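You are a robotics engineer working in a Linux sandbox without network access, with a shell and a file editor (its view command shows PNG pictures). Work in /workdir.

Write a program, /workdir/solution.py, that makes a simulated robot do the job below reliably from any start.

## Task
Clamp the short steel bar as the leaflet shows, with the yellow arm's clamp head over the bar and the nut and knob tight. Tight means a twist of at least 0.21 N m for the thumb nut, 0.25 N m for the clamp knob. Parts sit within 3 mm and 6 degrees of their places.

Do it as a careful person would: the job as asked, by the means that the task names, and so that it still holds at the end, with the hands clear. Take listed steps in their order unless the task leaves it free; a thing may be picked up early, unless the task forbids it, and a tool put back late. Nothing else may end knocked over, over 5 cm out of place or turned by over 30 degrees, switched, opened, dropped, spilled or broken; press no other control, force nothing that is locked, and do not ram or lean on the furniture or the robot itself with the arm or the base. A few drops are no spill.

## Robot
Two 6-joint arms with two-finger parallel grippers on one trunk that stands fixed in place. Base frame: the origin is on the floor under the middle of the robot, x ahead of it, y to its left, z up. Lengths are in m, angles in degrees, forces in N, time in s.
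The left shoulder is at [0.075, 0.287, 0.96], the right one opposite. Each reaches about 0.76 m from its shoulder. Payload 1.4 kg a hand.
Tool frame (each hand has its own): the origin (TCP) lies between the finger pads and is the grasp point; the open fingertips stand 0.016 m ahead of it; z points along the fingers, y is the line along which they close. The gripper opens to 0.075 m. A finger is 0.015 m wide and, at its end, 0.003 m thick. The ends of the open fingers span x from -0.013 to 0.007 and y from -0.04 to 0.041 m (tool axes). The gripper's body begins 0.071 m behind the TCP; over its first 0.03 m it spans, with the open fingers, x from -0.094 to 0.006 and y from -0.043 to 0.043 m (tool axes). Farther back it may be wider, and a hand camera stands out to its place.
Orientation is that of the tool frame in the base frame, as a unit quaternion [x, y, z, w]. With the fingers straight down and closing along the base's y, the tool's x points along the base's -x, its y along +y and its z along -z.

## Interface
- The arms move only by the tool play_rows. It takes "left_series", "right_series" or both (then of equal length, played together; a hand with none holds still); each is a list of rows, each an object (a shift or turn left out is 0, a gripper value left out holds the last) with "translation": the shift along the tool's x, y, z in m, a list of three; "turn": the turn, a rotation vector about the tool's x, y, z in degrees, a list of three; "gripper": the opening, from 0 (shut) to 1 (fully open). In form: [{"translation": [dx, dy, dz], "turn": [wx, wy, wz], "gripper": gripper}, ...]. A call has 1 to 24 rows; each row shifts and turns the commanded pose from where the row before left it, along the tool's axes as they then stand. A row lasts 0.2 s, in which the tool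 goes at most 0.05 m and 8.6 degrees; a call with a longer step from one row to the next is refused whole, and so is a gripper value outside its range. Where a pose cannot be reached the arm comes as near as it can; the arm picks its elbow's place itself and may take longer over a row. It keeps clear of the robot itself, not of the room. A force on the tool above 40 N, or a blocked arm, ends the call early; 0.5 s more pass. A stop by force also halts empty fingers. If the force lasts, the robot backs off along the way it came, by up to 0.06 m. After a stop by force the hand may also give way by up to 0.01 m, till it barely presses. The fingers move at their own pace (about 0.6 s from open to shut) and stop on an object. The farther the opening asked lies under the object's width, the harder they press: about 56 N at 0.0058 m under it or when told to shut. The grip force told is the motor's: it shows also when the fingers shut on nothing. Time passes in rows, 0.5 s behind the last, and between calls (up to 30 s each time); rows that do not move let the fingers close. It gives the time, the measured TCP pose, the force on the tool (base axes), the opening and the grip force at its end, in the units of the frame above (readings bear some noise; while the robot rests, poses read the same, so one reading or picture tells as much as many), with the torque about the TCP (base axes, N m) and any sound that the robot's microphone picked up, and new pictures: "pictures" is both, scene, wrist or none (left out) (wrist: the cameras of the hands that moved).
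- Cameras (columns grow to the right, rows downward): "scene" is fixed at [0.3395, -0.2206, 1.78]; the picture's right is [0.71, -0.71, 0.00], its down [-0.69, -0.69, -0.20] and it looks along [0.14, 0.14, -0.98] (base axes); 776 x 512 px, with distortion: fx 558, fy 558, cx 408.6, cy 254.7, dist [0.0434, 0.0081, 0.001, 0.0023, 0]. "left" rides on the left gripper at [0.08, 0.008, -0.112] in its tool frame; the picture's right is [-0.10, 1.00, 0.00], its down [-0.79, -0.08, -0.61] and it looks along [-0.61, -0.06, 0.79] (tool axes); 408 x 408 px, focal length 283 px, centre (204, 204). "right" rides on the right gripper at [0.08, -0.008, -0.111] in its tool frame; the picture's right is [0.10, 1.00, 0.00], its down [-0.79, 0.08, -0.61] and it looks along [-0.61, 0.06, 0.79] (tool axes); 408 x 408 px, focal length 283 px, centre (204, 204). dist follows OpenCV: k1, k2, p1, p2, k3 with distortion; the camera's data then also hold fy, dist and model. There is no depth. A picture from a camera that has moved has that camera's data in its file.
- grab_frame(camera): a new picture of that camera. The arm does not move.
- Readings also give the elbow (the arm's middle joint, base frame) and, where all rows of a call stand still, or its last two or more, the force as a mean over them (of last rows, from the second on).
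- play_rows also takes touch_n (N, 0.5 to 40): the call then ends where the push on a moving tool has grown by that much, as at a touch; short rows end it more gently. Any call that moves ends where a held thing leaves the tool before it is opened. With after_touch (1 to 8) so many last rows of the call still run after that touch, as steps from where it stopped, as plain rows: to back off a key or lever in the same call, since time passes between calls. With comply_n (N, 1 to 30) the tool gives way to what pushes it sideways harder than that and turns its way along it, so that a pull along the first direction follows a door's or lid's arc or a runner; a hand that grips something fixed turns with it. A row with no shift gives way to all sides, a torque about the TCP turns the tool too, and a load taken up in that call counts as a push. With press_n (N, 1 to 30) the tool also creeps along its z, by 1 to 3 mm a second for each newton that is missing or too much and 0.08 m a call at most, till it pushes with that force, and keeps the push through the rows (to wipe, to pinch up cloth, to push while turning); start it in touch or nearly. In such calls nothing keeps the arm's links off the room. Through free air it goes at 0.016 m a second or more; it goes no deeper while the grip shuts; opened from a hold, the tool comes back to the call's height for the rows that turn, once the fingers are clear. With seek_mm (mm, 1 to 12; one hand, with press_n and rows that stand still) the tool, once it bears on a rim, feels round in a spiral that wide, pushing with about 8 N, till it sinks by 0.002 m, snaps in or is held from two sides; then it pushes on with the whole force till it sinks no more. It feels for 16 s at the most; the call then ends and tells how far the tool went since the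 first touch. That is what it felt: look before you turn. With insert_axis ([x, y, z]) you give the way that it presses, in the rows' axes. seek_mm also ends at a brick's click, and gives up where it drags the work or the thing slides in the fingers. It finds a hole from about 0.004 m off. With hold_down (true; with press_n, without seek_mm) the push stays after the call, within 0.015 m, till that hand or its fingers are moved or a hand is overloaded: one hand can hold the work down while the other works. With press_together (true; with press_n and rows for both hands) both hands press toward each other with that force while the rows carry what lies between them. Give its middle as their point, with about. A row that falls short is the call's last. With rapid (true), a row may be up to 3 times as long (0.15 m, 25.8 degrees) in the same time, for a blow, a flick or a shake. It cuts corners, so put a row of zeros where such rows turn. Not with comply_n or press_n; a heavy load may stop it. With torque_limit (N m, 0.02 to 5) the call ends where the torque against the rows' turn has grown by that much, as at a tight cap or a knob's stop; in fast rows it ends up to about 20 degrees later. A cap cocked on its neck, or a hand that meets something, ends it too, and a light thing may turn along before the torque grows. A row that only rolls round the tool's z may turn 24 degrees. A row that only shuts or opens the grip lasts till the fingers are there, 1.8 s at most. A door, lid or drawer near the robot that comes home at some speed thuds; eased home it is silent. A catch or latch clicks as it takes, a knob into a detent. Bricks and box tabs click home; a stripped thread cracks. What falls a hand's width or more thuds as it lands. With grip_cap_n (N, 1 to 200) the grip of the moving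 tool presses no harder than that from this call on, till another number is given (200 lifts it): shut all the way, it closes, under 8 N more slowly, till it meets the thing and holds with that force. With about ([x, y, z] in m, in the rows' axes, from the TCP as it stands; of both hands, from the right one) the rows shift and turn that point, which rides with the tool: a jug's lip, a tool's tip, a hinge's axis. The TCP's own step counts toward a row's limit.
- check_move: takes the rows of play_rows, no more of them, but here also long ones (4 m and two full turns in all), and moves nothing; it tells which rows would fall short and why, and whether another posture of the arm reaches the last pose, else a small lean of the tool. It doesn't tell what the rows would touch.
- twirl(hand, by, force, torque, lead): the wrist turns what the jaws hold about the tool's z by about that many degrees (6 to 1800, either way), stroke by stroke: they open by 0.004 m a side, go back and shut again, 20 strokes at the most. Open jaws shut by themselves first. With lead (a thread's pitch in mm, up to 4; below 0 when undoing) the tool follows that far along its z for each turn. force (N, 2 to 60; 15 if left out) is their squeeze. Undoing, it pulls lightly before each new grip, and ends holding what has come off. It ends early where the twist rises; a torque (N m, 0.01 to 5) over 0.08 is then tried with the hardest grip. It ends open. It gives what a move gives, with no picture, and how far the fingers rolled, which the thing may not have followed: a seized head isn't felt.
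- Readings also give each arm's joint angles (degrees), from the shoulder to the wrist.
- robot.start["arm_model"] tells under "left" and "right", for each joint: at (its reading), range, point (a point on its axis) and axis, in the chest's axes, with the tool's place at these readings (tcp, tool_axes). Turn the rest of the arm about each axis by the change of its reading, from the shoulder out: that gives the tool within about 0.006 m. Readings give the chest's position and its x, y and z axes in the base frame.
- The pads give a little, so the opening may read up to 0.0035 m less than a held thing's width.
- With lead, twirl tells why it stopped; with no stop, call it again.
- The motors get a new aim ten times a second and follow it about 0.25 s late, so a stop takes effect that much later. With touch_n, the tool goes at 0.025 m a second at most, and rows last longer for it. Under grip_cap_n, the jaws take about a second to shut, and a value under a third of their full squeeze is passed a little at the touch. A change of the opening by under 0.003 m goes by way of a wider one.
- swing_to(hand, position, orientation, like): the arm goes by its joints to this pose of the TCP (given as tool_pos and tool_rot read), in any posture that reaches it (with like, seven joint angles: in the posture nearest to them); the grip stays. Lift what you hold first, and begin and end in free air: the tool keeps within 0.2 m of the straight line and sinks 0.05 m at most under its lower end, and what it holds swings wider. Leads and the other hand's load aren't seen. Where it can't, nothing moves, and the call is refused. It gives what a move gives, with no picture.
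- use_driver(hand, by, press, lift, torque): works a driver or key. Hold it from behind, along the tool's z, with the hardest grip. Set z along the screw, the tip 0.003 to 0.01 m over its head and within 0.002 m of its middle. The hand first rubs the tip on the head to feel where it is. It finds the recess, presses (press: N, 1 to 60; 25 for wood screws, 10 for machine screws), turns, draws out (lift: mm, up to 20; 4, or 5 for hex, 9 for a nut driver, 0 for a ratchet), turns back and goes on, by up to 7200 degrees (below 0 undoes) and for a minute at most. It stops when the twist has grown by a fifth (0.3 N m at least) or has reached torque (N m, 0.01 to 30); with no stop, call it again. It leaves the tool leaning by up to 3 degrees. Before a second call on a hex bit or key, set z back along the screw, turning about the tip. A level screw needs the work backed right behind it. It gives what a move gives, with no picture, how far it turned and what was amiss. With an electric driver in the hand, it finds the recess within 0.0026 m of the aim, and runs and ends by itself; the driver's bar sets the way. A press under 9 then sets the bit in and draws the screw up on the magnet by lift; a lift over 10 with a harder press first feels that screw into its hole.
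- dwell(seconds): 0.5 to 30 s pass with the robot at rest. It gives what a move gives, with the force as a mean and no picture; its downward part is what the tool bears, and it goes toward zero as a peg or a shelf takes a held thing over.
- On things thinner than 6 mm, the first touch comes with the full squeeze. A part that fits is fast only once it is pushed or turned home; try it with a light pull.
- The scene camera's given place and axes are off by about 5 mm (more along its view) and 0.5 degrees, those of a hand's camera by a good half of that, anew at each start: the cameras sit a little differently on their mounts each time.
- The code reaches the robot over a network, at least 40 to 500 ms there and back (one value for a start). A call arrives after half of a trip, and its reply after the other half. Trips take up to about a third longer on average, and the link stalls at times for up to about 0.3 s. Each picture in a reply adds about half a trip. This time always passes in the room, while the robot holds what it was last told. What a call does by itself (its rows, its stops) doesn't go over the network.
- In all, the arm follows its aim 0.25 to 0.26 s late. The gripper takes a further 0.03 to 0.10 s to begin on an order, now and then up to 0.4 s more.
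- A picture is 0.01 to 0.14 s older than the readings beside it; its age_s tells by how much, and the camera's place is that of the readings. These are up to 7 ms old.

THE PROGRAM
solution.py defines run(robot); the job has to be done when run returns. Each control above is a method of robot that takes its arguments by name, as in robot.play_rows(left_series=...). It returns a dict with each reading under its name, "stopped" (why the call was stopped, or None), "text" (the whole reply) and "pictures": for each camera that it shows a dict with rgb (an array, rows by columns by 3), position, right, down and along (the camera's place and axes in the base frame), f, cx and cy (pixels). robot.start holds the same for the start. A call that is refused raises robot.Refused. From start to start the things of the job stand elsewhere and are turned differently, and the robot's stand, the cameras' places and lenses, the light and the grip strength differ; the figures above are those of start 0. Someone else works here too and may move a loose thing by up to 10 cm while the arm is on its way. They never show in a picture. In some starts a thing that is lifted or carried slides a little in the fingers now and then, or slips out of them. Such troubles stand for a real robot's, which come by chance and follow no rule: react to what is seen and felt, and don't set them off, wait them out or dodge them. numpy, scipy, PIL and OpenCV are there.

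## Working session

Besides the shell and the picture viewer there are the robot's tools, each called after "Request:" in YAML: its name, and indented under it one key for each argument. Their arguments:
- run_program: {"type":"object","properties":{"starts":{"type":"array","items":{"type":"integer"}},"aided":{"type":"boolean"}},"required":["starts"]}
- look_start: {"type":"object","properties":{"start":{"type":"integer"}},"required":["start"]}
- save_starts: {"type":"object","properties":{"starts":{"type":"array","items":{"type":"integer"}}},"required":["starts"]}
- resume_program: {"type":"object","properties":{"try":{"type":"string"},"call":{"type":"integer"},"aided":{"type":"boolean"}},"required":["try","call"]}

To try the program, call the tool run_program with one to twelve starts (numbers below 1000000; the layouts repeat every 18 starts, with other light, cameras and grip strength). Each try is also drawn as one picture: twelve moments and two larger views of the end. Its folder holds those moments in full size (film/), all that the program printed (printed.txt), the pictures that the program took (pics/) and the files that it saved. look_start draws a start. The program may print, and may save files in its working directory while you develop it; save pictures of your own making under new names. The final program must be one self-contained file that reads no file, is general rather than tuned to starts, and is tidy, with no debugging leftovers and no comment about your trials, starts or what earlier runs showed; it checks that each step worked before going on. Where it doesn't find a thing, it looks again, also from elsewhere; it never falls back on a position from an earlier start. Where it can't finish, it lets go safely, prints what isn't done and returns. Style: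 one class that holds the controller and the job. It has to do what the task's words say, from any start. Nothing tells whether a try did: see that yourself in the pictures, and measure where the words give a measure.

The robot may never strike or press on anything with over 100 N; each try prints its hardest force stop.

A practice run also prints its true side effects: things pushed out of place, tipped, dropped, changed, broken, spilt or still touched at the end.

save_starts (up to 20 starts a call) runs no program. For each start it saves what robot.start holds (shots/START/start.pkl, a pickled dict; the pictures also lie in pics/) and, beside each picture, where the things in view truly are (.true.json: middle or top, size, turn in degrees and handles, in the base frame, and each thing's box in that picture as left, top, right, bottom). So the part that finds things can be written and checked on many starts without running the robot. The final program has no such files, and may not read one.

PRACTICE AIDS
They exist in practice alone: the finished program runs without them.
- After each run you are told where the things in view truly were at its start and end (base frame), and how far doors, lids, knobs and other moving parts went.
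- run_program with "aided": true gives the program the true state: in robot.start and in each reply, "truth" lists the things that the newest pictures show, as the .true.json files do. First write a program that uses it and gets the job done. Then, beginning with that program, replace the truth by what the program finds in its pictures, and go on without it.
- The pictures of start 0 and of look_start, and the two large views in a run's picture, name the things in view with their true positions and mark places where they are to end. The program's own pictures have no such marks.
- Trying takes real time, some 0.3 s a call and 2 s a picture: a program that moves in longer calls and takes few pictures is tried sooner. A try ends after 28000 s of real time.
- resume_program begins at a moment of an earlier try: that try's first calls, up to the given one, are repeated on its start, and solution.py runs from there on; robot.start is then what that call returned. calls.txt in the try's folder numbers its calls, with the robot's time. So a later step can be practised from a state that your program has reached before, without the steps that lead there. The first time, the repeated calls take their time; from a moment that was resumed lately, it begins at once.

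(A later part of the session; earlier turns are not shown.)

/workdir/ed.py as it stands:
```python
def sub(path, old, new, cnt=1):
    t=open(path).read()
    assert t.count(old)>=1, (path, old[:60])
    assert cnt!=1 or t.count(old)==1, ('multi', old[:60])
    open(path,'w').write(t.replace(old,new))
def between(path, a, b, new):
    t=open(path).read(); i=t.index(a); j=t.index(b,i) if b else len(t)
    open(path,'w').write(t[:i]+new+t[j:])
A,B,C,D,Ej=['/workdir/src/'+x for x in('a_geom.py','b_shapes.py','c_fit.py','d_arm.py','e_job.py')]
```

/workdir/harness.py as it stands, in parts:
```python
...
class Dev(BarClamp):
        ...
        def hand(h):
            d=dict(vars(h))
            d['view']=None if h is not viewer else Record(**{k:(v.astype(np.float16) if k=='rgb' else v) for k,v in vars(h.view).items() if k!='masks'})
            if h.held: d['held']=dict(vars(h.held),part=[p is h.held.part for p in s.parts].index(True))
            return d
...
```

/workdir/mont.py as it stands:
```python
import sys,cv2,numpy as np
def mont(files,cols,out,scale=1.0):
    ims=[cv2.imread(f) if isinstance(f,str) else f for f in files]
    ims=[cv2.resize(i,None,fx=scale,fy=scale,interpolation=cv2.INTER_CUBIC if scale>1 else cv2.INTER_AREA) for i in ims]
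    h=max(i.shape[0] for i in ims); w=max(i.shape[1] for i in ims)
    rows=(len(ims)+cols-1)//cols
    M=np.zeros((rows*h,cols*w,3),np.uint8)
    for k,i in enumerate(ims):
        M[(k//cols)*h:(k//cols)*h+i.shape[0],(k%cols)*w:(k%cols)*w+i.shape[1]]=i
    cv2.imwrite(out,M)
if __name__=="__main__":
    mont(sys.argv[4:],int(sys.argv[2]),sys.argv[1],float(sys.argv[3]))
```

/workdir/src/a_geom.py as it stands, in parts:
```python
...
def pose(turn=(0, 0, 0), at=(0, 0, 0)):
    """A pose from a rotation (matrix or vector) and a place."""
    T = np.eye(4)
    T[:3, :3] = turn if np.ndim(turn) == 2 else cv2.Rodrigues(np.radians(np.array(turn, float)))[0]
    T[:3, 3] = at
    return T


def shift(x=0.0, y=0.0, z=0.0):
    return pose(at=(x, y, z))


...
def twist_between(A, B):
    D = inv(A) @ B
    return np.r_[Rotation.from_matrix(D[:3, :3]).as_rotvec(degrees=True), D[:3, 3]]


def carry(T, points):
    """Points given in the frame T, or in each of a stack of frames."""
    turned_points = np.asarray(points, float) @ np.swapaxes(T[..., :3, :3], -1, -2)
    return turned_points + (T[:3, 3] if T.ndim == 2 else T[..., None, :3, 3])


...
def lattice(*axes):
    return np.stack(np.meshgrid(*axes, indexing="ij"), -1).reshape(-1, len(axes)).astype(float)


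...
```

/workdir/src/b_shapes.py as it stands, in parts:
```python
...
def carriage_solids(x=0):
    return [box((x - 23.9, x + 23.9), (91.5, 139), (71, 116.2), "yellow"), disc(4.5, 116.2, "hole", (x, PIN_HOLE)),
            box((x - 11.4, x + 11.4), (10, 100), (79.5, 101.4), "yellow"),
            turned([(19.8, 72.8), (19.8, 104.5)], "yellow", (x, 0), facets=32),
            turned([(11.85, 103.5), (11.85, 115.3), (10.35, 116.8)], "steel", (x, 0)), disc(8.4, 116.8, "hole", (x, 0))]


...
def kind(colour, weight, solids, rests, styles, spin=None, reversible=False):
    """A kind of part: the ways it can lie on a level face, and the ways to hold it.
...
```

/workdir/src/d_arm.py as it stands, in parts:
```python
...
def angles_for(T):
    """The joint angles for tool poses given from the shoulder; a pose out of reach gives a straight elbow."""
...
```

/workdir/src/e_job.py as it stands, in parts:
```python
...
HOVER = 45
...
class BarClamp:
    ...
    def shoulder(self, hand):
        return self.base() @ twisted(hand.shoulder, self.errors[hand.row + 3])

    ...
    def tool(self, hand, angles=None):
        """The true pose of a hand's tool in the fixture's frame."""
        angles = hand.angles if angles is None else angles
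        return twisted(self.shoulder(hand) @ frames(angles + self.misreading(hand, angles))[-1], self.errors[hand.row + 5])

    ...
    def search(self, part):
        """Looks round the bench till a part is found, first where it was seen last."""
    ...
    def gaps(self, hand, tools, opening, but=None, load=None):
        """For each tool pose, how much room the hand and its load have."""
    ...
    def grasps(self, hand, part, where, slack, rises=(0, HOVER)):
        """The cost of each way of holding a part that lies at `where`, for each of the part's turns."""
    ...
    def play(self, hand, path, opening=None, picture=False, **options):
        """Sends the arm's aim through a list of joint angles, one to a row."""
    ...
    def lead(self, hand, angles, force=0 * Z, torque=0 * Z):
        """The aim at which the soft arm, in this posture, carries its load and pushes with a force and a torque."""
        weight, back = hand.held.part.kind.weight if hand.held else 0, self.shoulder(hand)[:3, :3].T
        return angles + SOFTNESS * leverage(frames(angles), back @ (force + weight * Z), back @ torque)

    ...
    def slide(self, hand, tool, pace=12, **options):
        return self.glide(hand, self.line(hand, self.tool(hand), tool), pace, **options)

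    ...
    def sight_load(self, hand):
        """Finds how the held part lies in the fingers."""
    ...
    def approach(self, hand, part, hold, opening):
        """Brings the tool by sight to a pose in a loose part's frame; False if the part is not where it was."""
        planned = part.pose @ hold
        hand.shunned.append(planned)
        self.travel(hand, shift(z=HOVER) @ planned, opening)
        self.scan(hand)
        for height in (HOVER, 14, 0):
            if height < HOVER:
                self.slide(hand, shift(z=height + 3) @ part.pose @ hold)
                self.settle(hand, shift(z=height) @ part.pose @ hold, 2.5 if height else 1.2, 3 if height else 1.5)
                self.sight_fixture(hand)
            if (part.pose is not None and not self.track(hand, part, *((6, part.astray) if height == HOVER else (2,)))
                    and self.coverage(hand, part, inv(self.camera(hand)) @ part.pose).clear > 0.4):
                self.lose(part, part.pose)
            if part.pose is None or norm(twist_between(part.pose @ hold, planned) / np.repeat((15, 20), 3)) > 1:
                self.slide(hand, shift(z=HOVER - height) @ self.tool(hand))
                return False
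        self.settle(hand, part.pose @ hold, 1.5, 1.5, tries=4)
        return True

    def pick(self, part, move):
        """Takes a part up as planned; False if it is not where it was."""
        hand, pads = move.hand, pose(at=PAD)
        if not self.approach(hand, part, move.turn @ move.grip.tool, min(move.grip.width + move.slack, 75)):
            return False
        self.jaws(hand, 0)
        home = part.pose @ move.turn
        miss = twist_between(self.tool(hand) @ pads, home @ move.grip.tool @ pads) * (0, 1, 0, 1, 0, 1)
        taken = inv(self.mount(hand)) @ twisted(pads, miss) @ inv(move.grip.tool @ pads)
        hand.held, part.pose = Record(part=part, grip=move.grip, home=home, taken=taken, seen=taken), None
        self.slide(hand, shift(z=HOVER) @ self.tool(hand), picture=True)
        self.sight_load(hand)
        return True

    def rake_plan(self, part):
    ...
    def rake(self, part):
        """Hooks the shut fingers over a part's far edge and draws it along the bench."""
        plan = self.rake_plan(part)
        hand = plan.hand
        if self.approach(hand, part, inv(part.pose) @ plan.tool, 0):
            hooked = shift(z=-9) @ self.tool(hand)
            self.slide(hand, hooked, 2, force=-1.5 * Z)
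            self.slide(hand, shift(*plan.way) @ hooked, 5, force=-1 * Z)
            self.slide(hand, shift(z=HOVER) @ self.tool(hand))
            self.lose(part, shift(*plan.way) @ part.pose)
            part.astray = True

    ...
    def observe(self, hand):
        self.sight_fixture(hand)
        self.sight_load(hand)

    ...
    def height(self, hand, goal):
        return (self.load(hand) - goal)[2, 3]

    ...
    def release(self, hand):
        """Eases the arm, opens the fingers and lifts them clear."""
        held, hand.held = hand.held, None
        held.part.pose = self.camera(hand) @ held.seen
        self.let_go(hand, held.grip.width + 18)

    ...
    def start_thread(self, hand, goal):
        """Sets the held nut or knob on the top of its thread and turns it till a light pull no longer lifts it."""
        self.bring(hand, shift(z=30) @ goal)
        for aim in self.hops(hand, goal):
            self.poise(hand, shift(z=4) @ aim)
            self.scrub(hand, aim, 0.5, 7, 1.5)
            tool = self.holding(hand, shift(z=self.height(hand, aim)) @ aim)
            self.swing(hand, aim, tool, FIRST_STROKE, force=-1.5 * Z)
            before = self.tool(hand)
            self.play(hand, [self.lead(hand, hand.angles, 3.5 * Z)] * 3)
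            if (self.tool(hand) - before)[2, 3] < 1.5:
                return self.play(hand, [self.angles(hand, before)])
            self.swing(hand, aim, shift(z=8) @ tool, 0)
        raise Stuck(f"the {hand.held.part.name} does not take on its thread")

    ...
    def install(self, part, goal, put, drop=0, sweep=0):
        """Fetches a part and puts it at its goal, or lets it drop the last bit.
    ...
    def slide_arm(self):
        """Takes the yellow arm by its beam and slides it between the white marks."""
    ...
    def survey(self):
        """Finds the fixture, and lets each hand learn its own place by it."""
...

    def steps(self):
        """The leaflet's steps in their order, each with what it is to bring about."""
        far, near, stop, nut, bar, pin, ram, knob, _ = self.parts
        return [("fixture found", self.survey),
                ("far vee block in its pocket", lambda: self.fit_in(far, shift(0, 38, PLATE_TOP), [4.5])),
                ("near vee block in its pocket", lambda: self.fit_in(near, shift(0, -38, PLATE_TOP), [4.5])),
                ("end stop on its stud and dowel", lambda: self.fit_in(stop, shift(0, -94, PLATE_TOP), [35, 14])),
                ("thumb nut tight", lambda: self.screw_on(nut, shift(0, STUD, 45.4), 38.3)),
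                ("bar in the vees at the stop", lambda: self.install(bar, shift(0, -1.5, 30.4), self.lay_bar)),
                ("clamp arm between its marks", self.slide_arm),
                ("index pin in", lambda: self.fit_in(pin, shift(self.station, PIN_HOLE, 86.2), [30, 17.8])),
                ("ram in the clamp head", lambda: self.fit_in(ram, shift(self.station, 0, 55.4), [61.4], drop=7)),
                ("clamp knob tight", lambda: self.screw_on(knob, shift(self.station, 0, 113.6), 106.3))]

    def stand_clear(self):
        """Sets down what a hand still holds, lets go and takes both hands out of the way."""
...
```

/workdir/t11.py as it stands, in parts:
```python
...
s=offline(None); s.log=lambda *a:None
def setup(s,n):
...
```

View /workdir/runs/035_start4/film.png

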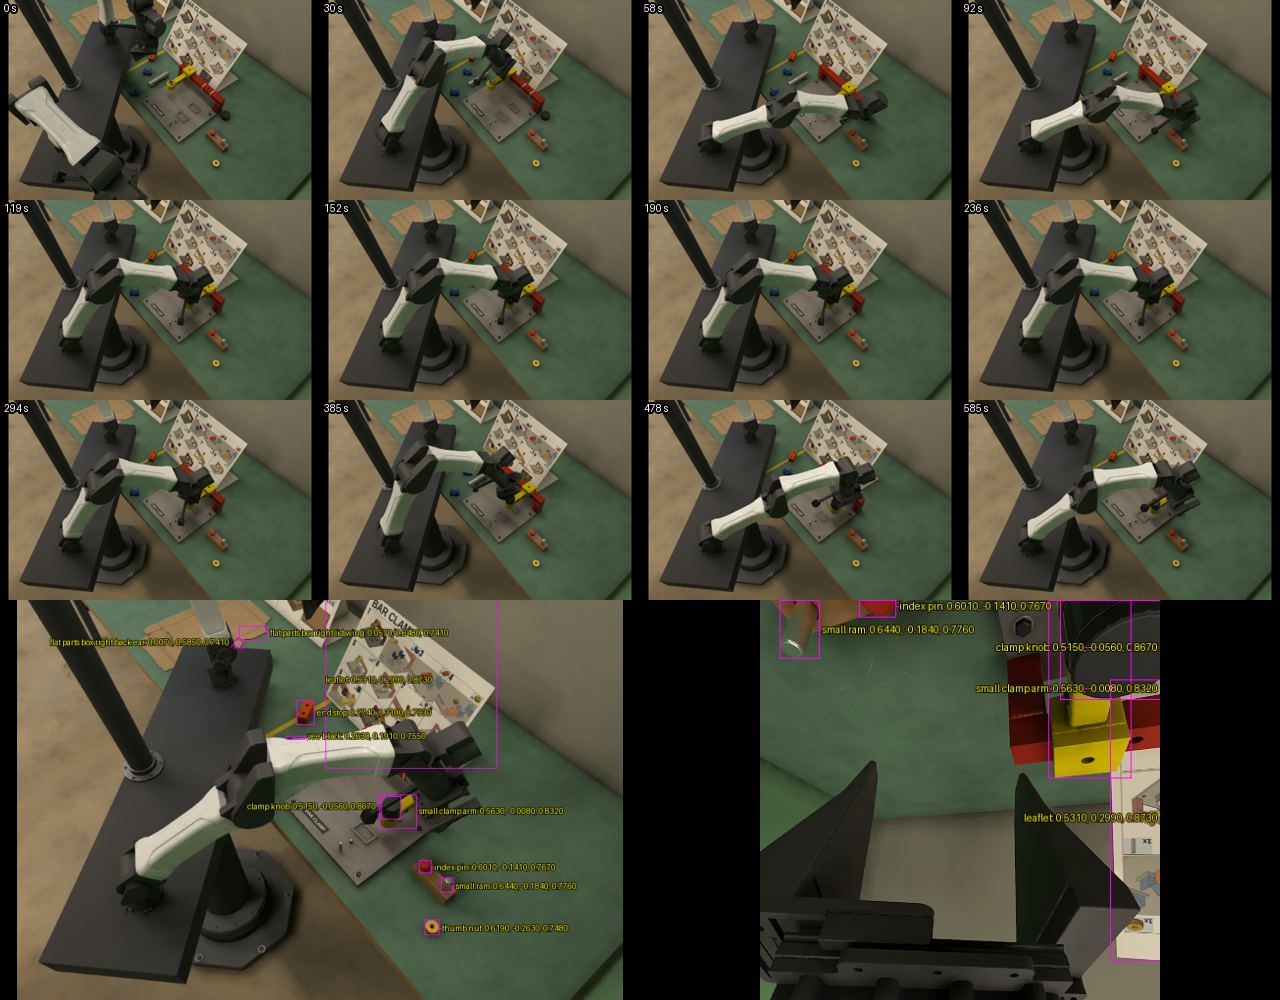

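```bash
cd /workdir; python3 - <<'E'
from ed import *
sub(Ej,'''            before = self.tool(hand)
            self.play(hand, [self.lead(hand, hand.angles, 3.5 * Z)] * 3)
            if (self.tool(hand) - before)[2, 3] < 1.5:
                return self.play(hand, [self.angles(hand, before)])
''','''            before = hand.angles
            self.slide(hand, shift(z=8) @ self.tool(hand), 3, force=1.5 * Z, picture=True)
            self.observe(hand)
            if self.height(hand, goal) < 3.5:
                return self.play(hand, [before] * 2)
''')
sub(Ej,'''            if part.pose is None or norm(twist_between(part.pose @ hold, planned) / np.repeat((15, 20), 3)) > 1:
                self.slide(hand, shift(z=HOVER - height) @ self.tool(hand))
                return False
''','''            blocked = height < HOVER and part.pose is not None and (self.tool(hand) - part.pose @ hold)[2, 3] > height + 8
            if blocked or part.pose is None or norm(twist_between(part.pose @ hold, planned) / np.repeat((15, 20), 3)) > 1:
                self.slide(hand, shift(z=HOVER - height) @ self.tool(hand))
                return False
''')
sub(Ej,'''        """Brings the tool by sight to a pose in a loose part's frame; False if the part is not where it was."""''','''        """Brings the tool by sight to a pose in a loose part's frame; False if the part has moved or the way is barred."""''')
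sub(Ej,'''        """Takes a part up as planned; False if it is not where it was."""''','''        """Takes a part up as planned; False if that does not work out."""''')
sub(Ej,'''        self.slide(hand, shift(z=HOVER) @ self.tool(hand), picture=True)
        self.sight_load(hand)
        return True
''','''        return self.lift(hand)

    def lift(self, hand):
        """Raises the held part; lets go of it if something holds it down."""
        angles, start = hand.angles, self.tool(hand)
        self.slide(hand, shift(z=HOVER) @ start, picture=True)
        self.sight_load(hand)
        if (self.tool(hand) - start)[2, 3] > HOVER / 3:
            return True
        self.play(hand, [angles] * 2)
        self.release(hand)
        return False
''')
sub(Ej,'''        self.slide(hand, shift(z=HOVER) @ self.tool(hand))
        if held.part.name in''','''        if not self.lift(hand):
            return
        if held.part.name in''')
sub(Ej,'''    def steps(self):''','''    def gather(self):
        """Finds the small parts, and draws out those that no hand can grip, while the fixture is still bare."""
        for part in map(self.part, ("thumb nut", "clamp knob")):
            for _ in range(4):
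                self.search(part)
                if min(self.grasps(hand, part, part.pose, 15).min() for hand in self.hands) < np.inf:
                    break
                self.rake(part)

    def steps(self):''')
sub(Ej,'''        return [("fixture found", self.survey),
''','''        return [("fixture found", self.survey),
                ("parts within reach", self.gather),
''')
E
cat > cfg.py <<'E'
START=int(os.getcwd().split('start')[-1])
def job(s):
    s.rng=np.random.default_rng(START)
    s.survey(); s.gather(); s.slide_arm(); k=s.part('clamp knob')
    s.install(k,shift(s.station,0,113.6),s.start_thread,sweep=80)
    s.stand_clear()
E
```

```text
(no output)
```

Request:
run_program:
  starts: [1,19,4]
  aided: true

```text
start 1: the program ran to its end; ended at 60 s after 22 calls; force stops 0; side effects: none; picture: runs/036_start1/film.png
truly, at the start (base frame, m): vee block middle [0.329, 0.34, 0.755], turned -94.0 degrees; vee block middle [0.256, 0.147, 0.755], turned -67.0 degrees; end stop middle [0.206, 0.241, 0.753], turned 86.0 degrees; short steel bar middle [0.361, 0.183, 0.76], turned -45.0 degrees; index pin middle [0.636, -0.106, 0.767], turned -45.0 degrees; small ram middle [0.679, -0.148, 0.776], turned -45.0 degrees; thumb nut middle [0.534, -0.162, 0.748], turned -137.0 degrees; clamp knob middle [0.699, -0.011, 0.754], turned -61.0 degrees; small clamp arm middle [0.483, 0.143, 0.832], slid to 0.0 (shut 0.0, open 0.164); leaflet middle [0.608, 0.319, 0.873], turned -49.0 degrees; steel pinion middle [0.099, 0.488, 0.748], turned -45.0 degrees
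truly, at the end (base frame, m): vee block middle [0.329, 0.34, 0.755], turned -94.0 degrees; vee block middle [0.256, 0.147, 0.755], turned -67.0 degrees; end stop middle [0.206, 0.241, 0.753], turned 86.0 degrees; short steel bar middle [0.361, 0.183, 0.76], turned -45.0 degrees; index pin middle [0.636, -0.106, 0.767], turned -45.0 degrees; thumb nut middle [0.534, -0.162, 0.748], turned -137.0 degrees; clamp knob middle [0.699, -0.011, 0.754], turned -61.0 degrees; small clamp arm middle [0.483, 0.143, 0.832], slid to 0.0 (shut 0.0, open 0.164); shaft collar middle [0.155, 0.559, 0.748], turned -45.0 degrees; leaflet middle [0.608, 0.319, 0.873], turned -49.0 degrees; flat parts box right side middle [-0.015, 0.562, 0.741], turned to 0.0 degrees (shut 90.0, open 0.0)
truly, parts that move: small clamp arm slides from 0 (shut) to 164 (open) mm: 0 at the start, 0 to 0 on the way, 0 at the end; flat parts box right back ear turns from 90 (shut) to 0 (open) degrees: 0 at the start, 0 to 0 on the way, 0 at the end; flat parts box right side turns from 90 (shut) to 0 (open) degrees: 0 at the start, 0 to 0 on the way, 0 at the end; flat parts box right lid wing turns from 90 (shut) to 0 (open) degrees: 0 at the start, 0 to 0 on the way, 0 at the end
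dev.Trouble: no hand can take the clamp knob to its place

start 19: the program ran to its end; ended at 72 s after 32 calls; force stops 0; side effects: none; picture: runs/036_start19/film.png
truly, at the start (base frame, m): vee block middle [0.329, 0.34, 0.755], turned -94.0 degrees; vee block middle [0.256, 0.147, 0.755], turned -67.0 degrees; end stop middle [0.206, 0.241, 0.753], turned 86.0 degrees; short steel bar middle [0.361, 0.183, 0.76], turned -45.0 degrees; index pin middle [0.636, -0.106, 0.767], turned -45.0 degrees; small ram middle [0.679, -0.148, 0.776], turned -45.0 degrees; thumb nut middle [0.534, -0.162, 0.748], turned -137.0 degrees; clamp knob middle [0.699, -0.011, 0.754], turned -61.0 degrees; small clamp arm middle [0.483, 0.143, 0.832], slid to 0.0 (shut 0.0, open 0.164)
truly, at the end (base frame, m): vee block middle [0.329, 0.34, 0.755], turned -94.0 degrees; vee block middle [0.256, 0.147, 0.755], turned -67.0 degrees; end stop middle [0.206, 0.241, 0.753], turned 86.0 degrees; short steel bar middle [0.361, 0.183, 0.76], turned -45.0 degrees; index pin middle [0.636, -0.106, 0.767], turned -45.0 degrees; small ram middle [0.679, -0.148, 0.776], turned -45.0 degrees; thumb nut middle [0.534, -0.162, 0.748], turned -137.0 degrees; clamp knob middle [0.699, -0.011, 0.754], turned -61.0 degrees; small clamp arm middle [0.483, 0.143, 0.832], slid to 0.0 (shut 0.0, open 0.164); shaft collar middle [0.155, 0.559, 0.748], turned -45.0 degrees; leaflet middle [0.608, 0.319, 0.873], turned -49.0 degrees; flat parts box right back ear middle [0.043, 0.62, 0.741], turned to 0.0 degrees (shut 90.0, open 0.0); flat parts box right side middle [-0.015, 0.562, 0.741], turned to 0.0 degrees (shut 90.0, open 0.0); flat parts box right lid wing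 middle [0.093, 0.684, 0.741], turned to 0.0 degrees (shut 90.0, open 0.0)
truly, parts that move: small clamp arm slides from 0 (shut) to 164 (open) mm: 0 at the start, 0 to 0 on the way, 0 at the end; flat parts box right back ear turns from 90 (shut) to 0 (open) degrees: 0 at the start, 0 to 0 on the way, 0 at the end; flat parts box right side turns from 90 (shut) to 0 (open) degrees: 0 at the start, 0 to 0 on the way, 0 at the end; flat parts box right lid wing turns from 90 (shut) to 0 (open) degrees: 0 at the start, 0 to 0 on the way, 0 at the end
dev.Trouble: no hand can take the clamp knob to its place

start 4: the program ran to its end; ended at 137 s after 67 calls; force stops 0; side effects: none; picture: runs/036_start4/film.png
truly, at the start (base frame, m): vee block middle [0.22, 0.052, 0.755], turned 3.0 degrees; vee block middle [0.263, 0.191, 0.755], turned 178.0 degrees; end stop middle [0.274, 0.31, 0.753], turned 168.0 degrees; short steel bar middle [0.326, 0.148, 0.76], turned -45.0 degrees; index pin middle [0.601, -0.141, 0.767], turned -45.0 degrees; small ram middle [0.644, -0.184, 0.776], turned -45.0 degrees; thumb nut middle [0.619, -0.263, 0.748], turned -63.0 degrees; clamp knob middle [0.666, -0.033, 0.754], turned -73.0 degrees; small clamp arm middle [0.447, 0.108, 0.832], slid to 0.0 (shut 0.0, open 0.164); leaflet middle [0.531, 0.299, 0.873], turned -48.0 degrees
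truly, at the end (base frame, m): vee block middle [0.22, 0.052, 0.755], turned 3.0 degrees; vee block middle [0.263, 0.191, 0.755], turned 178.0 degrees; end stop middle [0.274, 0.31, 0.753], turned 168.0 degrees; short steel bar middle [0.326, 0.148, 0.76], turned -45.0 degrees; index pin middle [0.601, -0.141, 0.767], turned -45.0 degrees; small ram middle [0.644, -0.184, 0.776], turned -45.0 degrees; thumb nut middle [0.619, -0.263, 0.748], turned -63.0 degrees; clamp knob middle [0.492, -0.032, 0.867], turned -102.0 degrees; leaflet middle [0.531, 0.299, 0.873], turned -48.0 degrees; flat parts box right back ear middle [0.007, 0.585, 0.741], turned to 0.0 degrees (shut 90.0, open 0.0); flat parts box right lid wing middle [0.057, 0.648, 0.741], turned to 0.0 degrees (shut 90.0, open 0.0)
truly, parts that move: small clamp arm slides from 0 (shut) to 164 (open) mm: 0 at the start, 0 to 130.8 on the way, 130.5 at the end; flat parts box right back ear turns from 90 (shut) to 0 (open) degrees: 0 at the start, 0 to 0 on the way, 0 at the end; flat parts box right lid wing turns from 90 (shut) to 0 (open) degrees: 0 at the start, 0 to 0 on the way, 0 at the end
```

```bash
cd /workdir; D=runs/036_start1 W=170 ./o ">survey" 70 | grep -v "File\|~~\|try:"; D=runs/036_start19 W=170 ./o ">gather" 50 | grep -v "File\|~~\|try:"
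```

```text
runs/036_start1
>survey @0
 >find_fixture @0
  fix fit(0.62 277) tool moved [-22.5  -6.4   1.2]
   fix fit(0.62 278) tool moved [-0.  0. -0.]
   = steel bar <-244.7 9.7 7.7 y0 t0> up0 sh0.37 cov0.98 ev24 true [-244.6   10.    20. ] y0 t4 err [-0.1 -0.4  0.2]
   = vee block <-378.6 97.5 -0.5 y131 t0> up0 sh0.61 cov0.88 ev48 true [-378.2   98.4   15. ] y-49 t0 err [-0.4 -0.9 -0.3]
   = vee block <-293.7 -90.3 -0.5 y158 t0> up0 sh0.79 cov1.00 ev20 true [-293.3  -89.7   15. ] y-22 t0 err [-0.4 -0.6 -0.3]
  sight_fixture False @0 0.3s
 >look_at [40  0 30] 340 [right] 0 @0
    travel @1 left <-466.6 94.4 284.6 y-108 t12> True
  travel @2 right <-2.0 -121.6 201.2 y-105 t30> True
    fix fit(0.61 318) tool moved [ 2.7 -1.  15.4]
    = holder <186.6 0.8 0.0 y0 t0> up0 sh0.72 cov0.88 ev44 
    = clamp knob <133.9 113.4 0.0 y0 t0> up0 sh0.56 cov0.92 ev14 true [131.6 111.8  14. ] y-16 t0 err [ 2.3  1.6 -0.3]
    = ram <216.6 0.7 0.0 y0 t0> up0 sh0.37 cov0.53 ev5 true [214.4   0.8  36. ] y0 t0 err [ 2.2 -0.1  0. ]
    = index pin <156.4 0.8 2.0 y0 t0> up0 sh0.67 cov0.93 ev19 true [154.3   0.1  27. ] y0 t0 err [2.2 0.7 0. ]
 >look_at [-140    0   30] 340 [left] 0 @2
    travel @3 right <106.8 -468.8 284.5 y-156 t9> True
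  travel @4 left <-196.7 -26.5 234.5 y-161 t10> True
    fix fit(0.61 422) tool moved [-1.9 -6.2 -2.2]
<survey None 7.5s
>gather @4
 >search thumb nut @4
  >look_at [-310    0    0] 300 skip=0 @4
   travel @5 left <-318.5 -12.6 174.1 y-152 t0> True
     fix fit(0.60 140) tool moved [-0.8  0.1  0.2]
  >look_at [200   0   0] 300 skip=0 @5
     travel @6 left <-467.7 100.4 286.1 y-109 t12> True
   travel @7 right <143.1 -81.1 144.4 y-120 t30> True
     fix fit(0.63 112) tool moved [ 2.  -2.9 -1.7]
  >look_at [-60   0   0] 300 skip=0 @7
   travel @8 right <-76.6 -70.7 159.3 y-97 t20> True
     fix fit(0.66 365) tool moved [-0.4  0.5 -0.5]
  >look_at [-310 -110    0] 300 skip=0 @8
   travel @9 right <-267.1 -168.5 159.3 y-47 t20> True
    sight_fixture False @9 0.0s
     = end stop <-400.3 -58.7 0.0 y131 t0> up0 sh0.55 cov0.86 ev39 true [-395.2  -58.6   13. ] y131 t0 err [-5.2 -0.1  0.1]
  >look_at [ 200 -110    0] 300 skip=0 @9
   travel @10 right <150.6 -163.2 159.3 y-126 t20> True
     fix fit(0.64 112) tool moved [0.2 0.5 0.5]
     = thumb nut <123.5 -111.6 0.0 y-0 t0> up0 sh0.51 cov0.83 ev17 true [ 121.7 -111.6    8. ] y-92 t0 err [ 1.7  0.  -0.5]
 <search None 3.4s
 >search clamp knob @10
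 >rake clamp knob @10
  >rake_plan clamp knob @10
  <rake_plan rake(right cost12.4 way[-17.5 -30.3  -0. ] <148.9 126.8 38.3 y-0 t58>) 2.9s
  travel @11 right <148.9 126.8 83.3 y-0 t58> True
   sight_fixture False @11 0.3s
    = clamp knob <129.4 112.8 0.0 y-0 t0> up0 sh0.45 cov0.98 ev31 true [131.6 111.8  14. ] y-16 t0 err [-2.2  1.  -0.3]
  settle False @20 [ 2.3  4.3 16.9]
  sight_fixture False @21 0.1s
    = clamp knob <127.3 113.5 0.0 y-0 t0> up0 sh0.39 cov0.98 ev26 true [131.6 111.8  14. ] y-16 t0 err [-4.4  1.7 -0.3]
 <rake None 5.2s
 >search clamp knob @22
 >rake clamp knob @22
  >rake_plan clamp knob @22
Traceback (most recent call last):
runs/036_start19
>gather @4
 >search thumb nut @4
  >look_at [-310    0    0] 300 skip=0 @4
   travel @5 left <-318.0 -13.0 174.6 y-151 t0> True
     fix fit(0.53 128) tool moved [-0.2  1.6  0.6]
  >look_at [200   0   0] 300 skip=0 @5
     travel @6 left <-469.7 98.3 286.7 y-108 t12> True
   travel @7 right <143.3 -81.1 144.7 y-120 t30> True
     fix fit(0.62 109) tool moved [ 2.1 -3.2 -1.4]
  >look_at [-60   0   0] 300 skip=0 @7
   travel @8 right <-76.6 -70.5 159.6 y-97 t20> True
     fix fit(0.66 353) tool moved [ 0.2  1.1 -0.3]
  >look_at [-310 -110    0] 300 skip=0 @8
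   travel @9 right <-267.3 -168.5 159.6 y-47 t20> True
    sight_fixture False @9 0.0s
     = end stop <-399.8 -58.8 0.0 y132 t0> up0 sh0.55 cov0.87 ev40 true [-395.2  -58.6   13. ] y131 t0 err [-4.7 -0.2  0.1]
  >look_at [ 200 -110    0] 300 skip=0 @9
   travel @10 right <150.5 -163.0 159.6 y-126 t20> True
     fix fit(0.63 103) tool moved [0.4 0.4 0.5]
     = thumb nut <123.4 -111.7 0.0 y-0 t0> up0 sh0.52 cov0.87 ev18 true [ 121.7 -111.6    8. ] y-92 t0 err [ 1.7 -0.1 -0.5]
 <search None 3.6s
 >search clamp knob @10
 >rake clamp knob @10
  >rake_plan clamp knob @10
  <rake_plan rake(right cost12.0 way[-17.5 -30.3  -0. ] <148.7 125.5 38.3 y-0 t58>) 2.9s
  travel @11 right <148.7 125.5 83.3 y-0 t58> True
   sight_fixture False @11 0.1s
    = clamp knob <130.4 114.6 0.0 y-0 t0> up0 sh0.47 cov1.00 ev35 true [131.6 111.8  14. ] y-16 t0 err [-1.2  2.8 -0.3]
  settle False @20 [0.3 1.2 7.2]
  sight_fixture False @21 0.1s
    = clamp knob <128.0 114.7 0.0 y-0 t0> up0 sh0.41 cov1.00 ev27 true [131.6 111.8  14. ] y-16 t0 err [-3.6  2.9 -0.3]
  settle False @30 [ 1.7  3.9 20.9]
  sight_fixture False @31 0.1s
    = clamp knob <127.7 114.7 0.0 y-0 t0> up0 sh0.40 cov0.99 ev26 true [131.6 111.8  14. ] y-16 t0 err [-4.   2.9 -0.3]
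 <rake None 5.7s
 >search clamp knob @32
 >rake clamp knob @32
  >rake_plan clamp knob @32
Traceback (most recent call last):
```

```bash
cd /workdir; ls runs/036_start19/film | tr '\n' ' '; grep -A16 "^# 30 " runs/036_start19/replies.txt | cut -c1-200; grep "^# 30 \|^# 20 \|^# 11 " -A1 runs/036_start19/replies.txt | grep clock; f=$(ls runs/036_start19/film/* | sed -n 9p); echo $f; python3 mont.py v/a.png 2 1 $f runs/036_start19/dbg/0031r.jpg
```

```text
00_0s.png 01_7s.png 02_16s.png 03_21s.png 04_27s.png 05_33s.png 06_46s.png 07_51s.png 08_57s.png 09_62s.png 10_69s.png 11_72s.png # 30 play_rows {"right_series": [{"turn": [-1.0255840095651498, -0.04524148012601699, 0.4433064185971519], "translation": [-0.0011929267763172789, 0.009287254881499422, 0.002257533192062283]}, {"turn"
 clock: 69.8
left_tool_pos: [0.2686, 0.3985, 1.0271]
left_tool_rot: [-0.217, 0.974, 0.014, 0.066]
left_wrist_force: [-0.1, -0.8, -1.6]
left_moment: [0.03, -0.04, -0.01]
left_width: 0.0751
left_grip_force: 0.0
left_joint angles: [-25.3, -5.5, 0.0, 98.2, 79.6, 89.9, -0.1]
left_elbow: [0.0548, 0.298, 1.2227]
right_tool_pos: [0.7274, -0.0119, 0.7874]
right_tool_rot: [0.794, -0.353, 0.142, -0.473]
right_wrist_force: [-15.7, -11.9, 11.7]
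right_moment: [0.7, -0.06, 1.09]
right_width: 0.0001
right_grip_force: 41.2
right_joint angles: [21.2, 81.9, 0.0, 40.0, 2.2, 66.1, -98.0]
 clock: 45.7
 clock: 58.0
 clock: 69.8
runs/036_start19/film/08_57s.png
```

View /workdir/runs/036_start19/film.png

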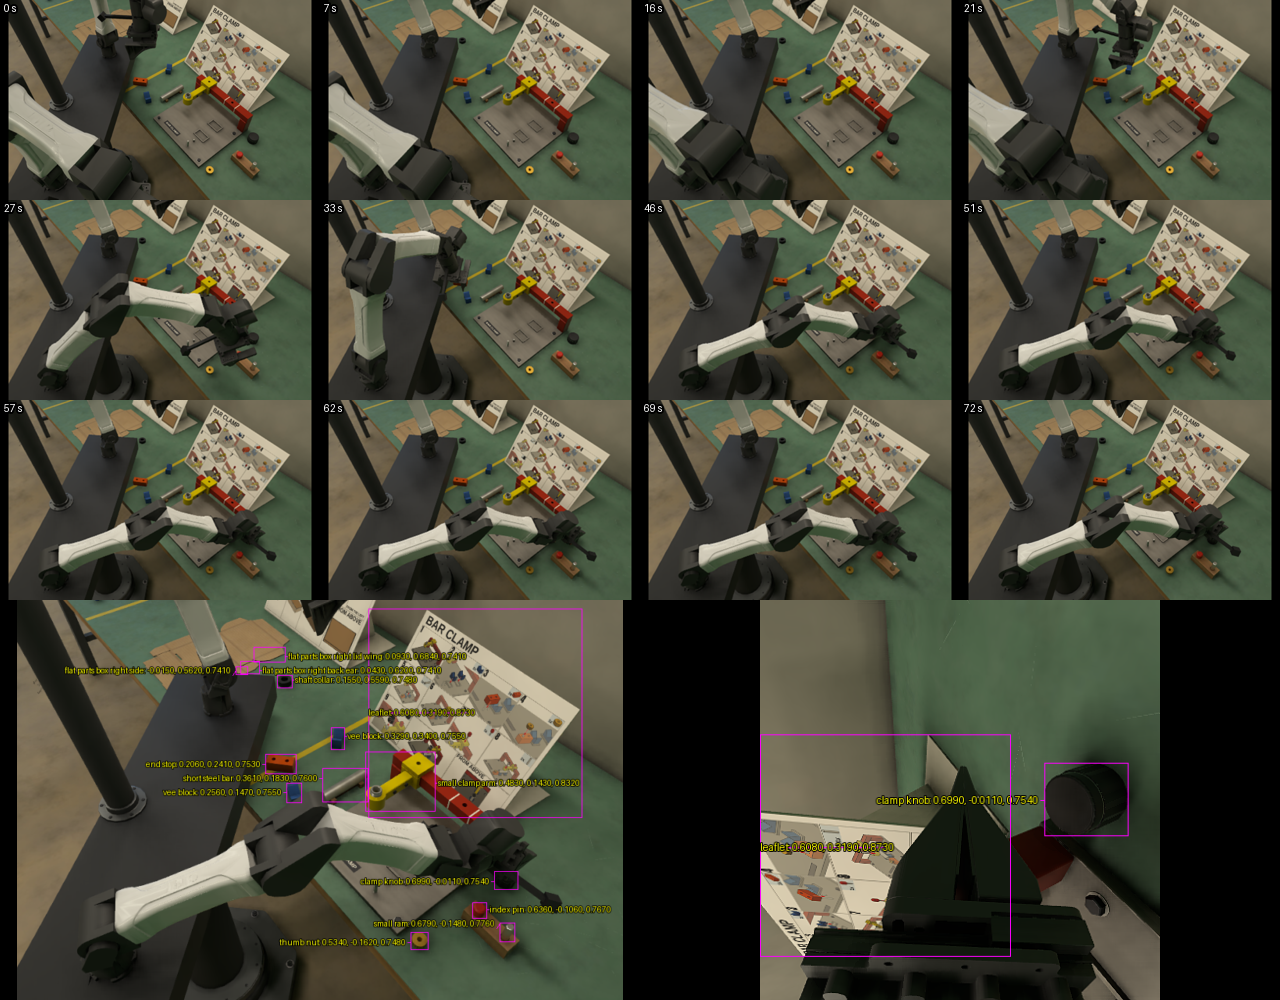

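```bash
cd /workdir; cat > t25.py <<'E'
from t11 import *
for n,late in ((1,0),(1,1),(13,1),(4,1)):
    F=setup(s,n); p=s.part('clamp knob')
    if late:
        for q in s.parts[:6]: q.pose=None
        s.frame=FIXTURE+carriage_solids(0); s.part('index pin').pose=shift(0,115,86.2); s.part('ram').pose=shift(0,0,55.4)
        s.parts[0].pose=shift(0,38,12); s.parts[1].pose=shift(0,-38,12); s.parts[2].pose=shift(0,-94,12); s.parts[3].pose=shift(0,-110,38); s.parts[4].pose=shift(0,-1.5,30.4)
    own=(p.kind.solids,p.pose); middle=carry(p.pose,p.kind.middle); h=s.hands[1]
    def margin(tools,opening,rises):
        m=np.full(len(tools),99.); el=m.copy()
        for r in rises:
            T=shift(z=r)@tools; q=angles_for(inv(s.shoulder(h))@T)
            el=np.minimum(el,q[:,2]); m=np.minimum(m,516.25*(1-np.cos(np.radians(q[:,2]/2)))-1.5); m[(np.abs(q[:,5])>112)]=-9
            ok=m>-1; m[ok]=np.minimum(m[ok],s.gaps(h,T[ok],opening,own)[0])
        return m,el
    print('layout',n,'late',late)
    for rolls in ((0,),(-30,-20,-10,10,20,30),(40,50)):
      for z,depth,slack in((24,8,15),(24,4,15),(24,4,10)):
        sh=lattice(np.arange(60,125,2.5),range(36,68,2),rolls)
        tools=np.array([pose(Z*a,(*middle[:2],z))@pose(Y*(180-l))@pose(Z*r)@pose(at=(1.5*(depth==8),0,depth-16)) for a,l,r in sh])
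        m,el=margin(tools,40+slack,(0,22,45)); i=m.argmax(); print('  pinch',z,depth,slack,'margin %.1f'%m[i],sh[i],'elbow %.0f'%el[i])
    for off in(10,6):
      for angle in(45,60,75,90,105):
        back=pose(Z*angle)[:3,0]; sh=lattice(range(60,125,5),range(44,76,3),range(-105,106,15))
        tools=np.array([pose(Z*a,(*(middle+back*(20+off))[:2],30))@pose(Y*(180-l))@pose(Z*r)@shift(z=-15) for a,l,r in sh])
        m,el=margin(tools,0,(-7,20,45)); m=np.minimum(m,margin(shift(*-back*35)@tools,0,(-7,))[0]); i=m.argmax(); print('  hook',off,angle,'margin %.1f'%m[i],sh[i],'elbow %.0f'%el[i])
E
time python3 t25.py
```

```text
layout 1 late 0
  pinch 24 8 15 margin -0.1 [90. 58.  0.] elbow 23
  pinch 24 4 15 margin 1.5 [92.5 58.   0. ] elbow 23
  pinch 24 4 10 margin 3.1 [90. 58.  0.] elbow 26
  pinch 24 8 15 margin 1.9 [90. 58. 10.] elbow 20
  pinch 24 4 15 margin 5.2 [92.5 58.  10. ] elbow 18
  pinch 24 4 10 margin 5.4 [85. 56. 30.] elbow 20
  pinch 24 8 15 margin -0.6 [80. 54. 40.] elbow 18
  pinch 24 4 15 margin 2.7 [82.5 54.  40. ] elbow 16
  pinch 24 4 10 margin 4.0 [80. 54. 40.] elbow 20
  hook 10 45 margin 7.6 [60. 56. 60.] elbow 22
  hook 10 60 margin 5.2 [60. 56. 60.] elbow 19
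  hook 10 75 margin 3.4 [70. 59. 45.] elbow 16
  hook 10 90 margin 0.3 [70. 59. 45.] elbow 19
  hook 10 105 margin -1.1 [ 90.  59. -15.] elbow 5
  hook 6 45 margin 9.3 [60. 56. 60.] elbow 26
  hook 6 60 margin 5.9 [60. 56. 60.] elbow 24
  hook 6 75 margin 4.0 [70. 59. 45.] elbow 22
  hook 6 90 margin 1.8 [70. 59. 45.] elbow 24
  hook 6 105 margin 0.2 [85. 59.  0.] elbow 12
layout 1 late 1
  pinch 24 8 15 margin 1.8 [95. 58.  0.] elbow 15
  pinch 24 4 15 margin 3.7 [95. 58.  0.] elbow 18
  pinch 24 4 10 margin 5.2 [95. 58.  0.] elbow 18
  pinch 24 8 15 margin 2.1 [ 97.5  56.  -20. ] elbow 16
  pinch 24 4 15 margin 5.2 [92.5 58.  10. ] elbow 18
  pinch 24 4 10 margin 5.4 [85. 56. 30.] elbow 20
  pinch 24 8 15 margin -0.6 [80. 54. 40.] elbow 18
  pinch 24 4 15 margin 2.7 [82.5 54.  40. ] elbow 16
  pinch 24 4 10 margin 4.0 [80. 54. 40.] elbow 20
  hook 10 45 margin 8.7 [ 95.  53. -90.] elbow 23
  hook 10 60 margin 4.3 [ 95.  53. -90.] elbow 21
  hook 10 75 margin 3.4 [ 95.  56. -90.] elbow 28
  hook 10 90 margin 2.9 [100.  56. -90.] elbow 26
  hook 10 105 margin 1.7 [105.  56. -75.] elbow 17
  hook 6 45 margin 9.5 [ 95.  53. -90.] elbow 27
  hook 6 60 margin 7.5 [ 95.  53. -90.] elbow 25
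  hook 6 75 margin 4.9 [ 95.  53. -90.] elbow 26
  hook 6 90 margin 3.6 [105.  56. -75.] elbow 16
  hook 6 105 margin 3.8 [105.  56. -75.] elbow 21
layout 13 late 1
  pinch 24 8 15 margin -1.2 [122.5  66.    0. ] elbow 4
  pinch 24 4 15 margin -1.5 [60. 36.  0.] elbow 0
  pinch 24 4 10 margin -1.5 [60. 36.  0.] elbow 0
  pinch 24 8 15 margin -0.9 [115.  48. -30.] elbow 5
  pinch 24 4 15 margin 0.4 [117.5  50.  -30. ] elbow 10
  pinch 24 4 10 margin 1.5 [110.  58.  30.] elbow 14
  pinch 24 8 15 margin -1.0 [110.  60.  50.] elbow 5
  pinch 24 4 15 margin 1.2 [105.  64.  40.] elbow 36
  pinch 24 4 10 margin 2.9 [105.  60.  40.] elbow 30
  hook 10 45 margin 11.6 [90. 56. 45.] elbow 26
  hook 10 60 margin 10.6 [90. 56. 45.] elbow 25
  hook 10 75 margin 8.7 [90. 56. 45.] elbow 26
  hook 10 90 margin 8.6 [95. 59. 45.] elbow 27
  hook 10 105 margin 6.4 [95. 59. 60.] elbow 30
  hook 6 45 margin 11.4 [90. 56. 45.] elbow 29
  hook 6 60 margin 13.2 [90. 56. 45.] elbow 29
  hook 6 75 margin 10.0 [90. 56. 45.] elbow 29
  hook 6 90 margin 8.6 [95. 59. 45.] elbow 30
  hook 6 105 margin 8.6 [100.  59.  45.] elbow 23
layout 4 late 1
  pinch 24 8 15 margin -1.5 [60. 36.  0.] elbow 0
  pinch 24 4 15 margin -1.5 [60. 36.  0.] elbow 0
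  pinch 24 4 10 margin -1.5 [60. 36.  0.] elbow 0
  pinch 24 8 15 margin 2.0 [105.  56.  30.] elbow 19
  pinch 24 4 15 margin 4.1 [105.  58.  30.] elbow 26
  pinch 24 4 10 margin 5.4 [102.5  58.   30. ] elbow 31
  pinch 24 8 15 margin -0.4 [100.  52.  40.] elbow 16
  pinch 24 4 15 margin 2.7 [102.5  54.   40. ] elbow 17
  pinch 24 4 10 margin 4.0 [102.5  54.   40. ] elbow 17
  hook 10 45 margin 9.9 [80. 53. 30.] elbow 28
  hook 10 60 margin 9.4 [85. 56. 45.] elbow 30
  hook 10 75 margin 9.1 [90. 56. 60.] elbow 23
  hook 10 90 margin 10.8 [90. 56. 60.] elbow 26
  hook 10 105 margin 7.9 [95. 59. 60.] elbow 27
  hook 6 45 margin 12.3 [90. 56. 45.] elbow 27
  hook 6 60 margin 11.5 [90. 56. 45.] elbow 26
  hook 6 75 margin 12.4 [90. 56. 45.] elbow 27
  hook 6 90 margin 10.5 [90. 56. 60.] elbow 30
  hook 6 105 margin 9.4 [95. 56. 60.] elbow 24
real	0m34.786s
user	0m32.655s
sys	0m1.526s
```

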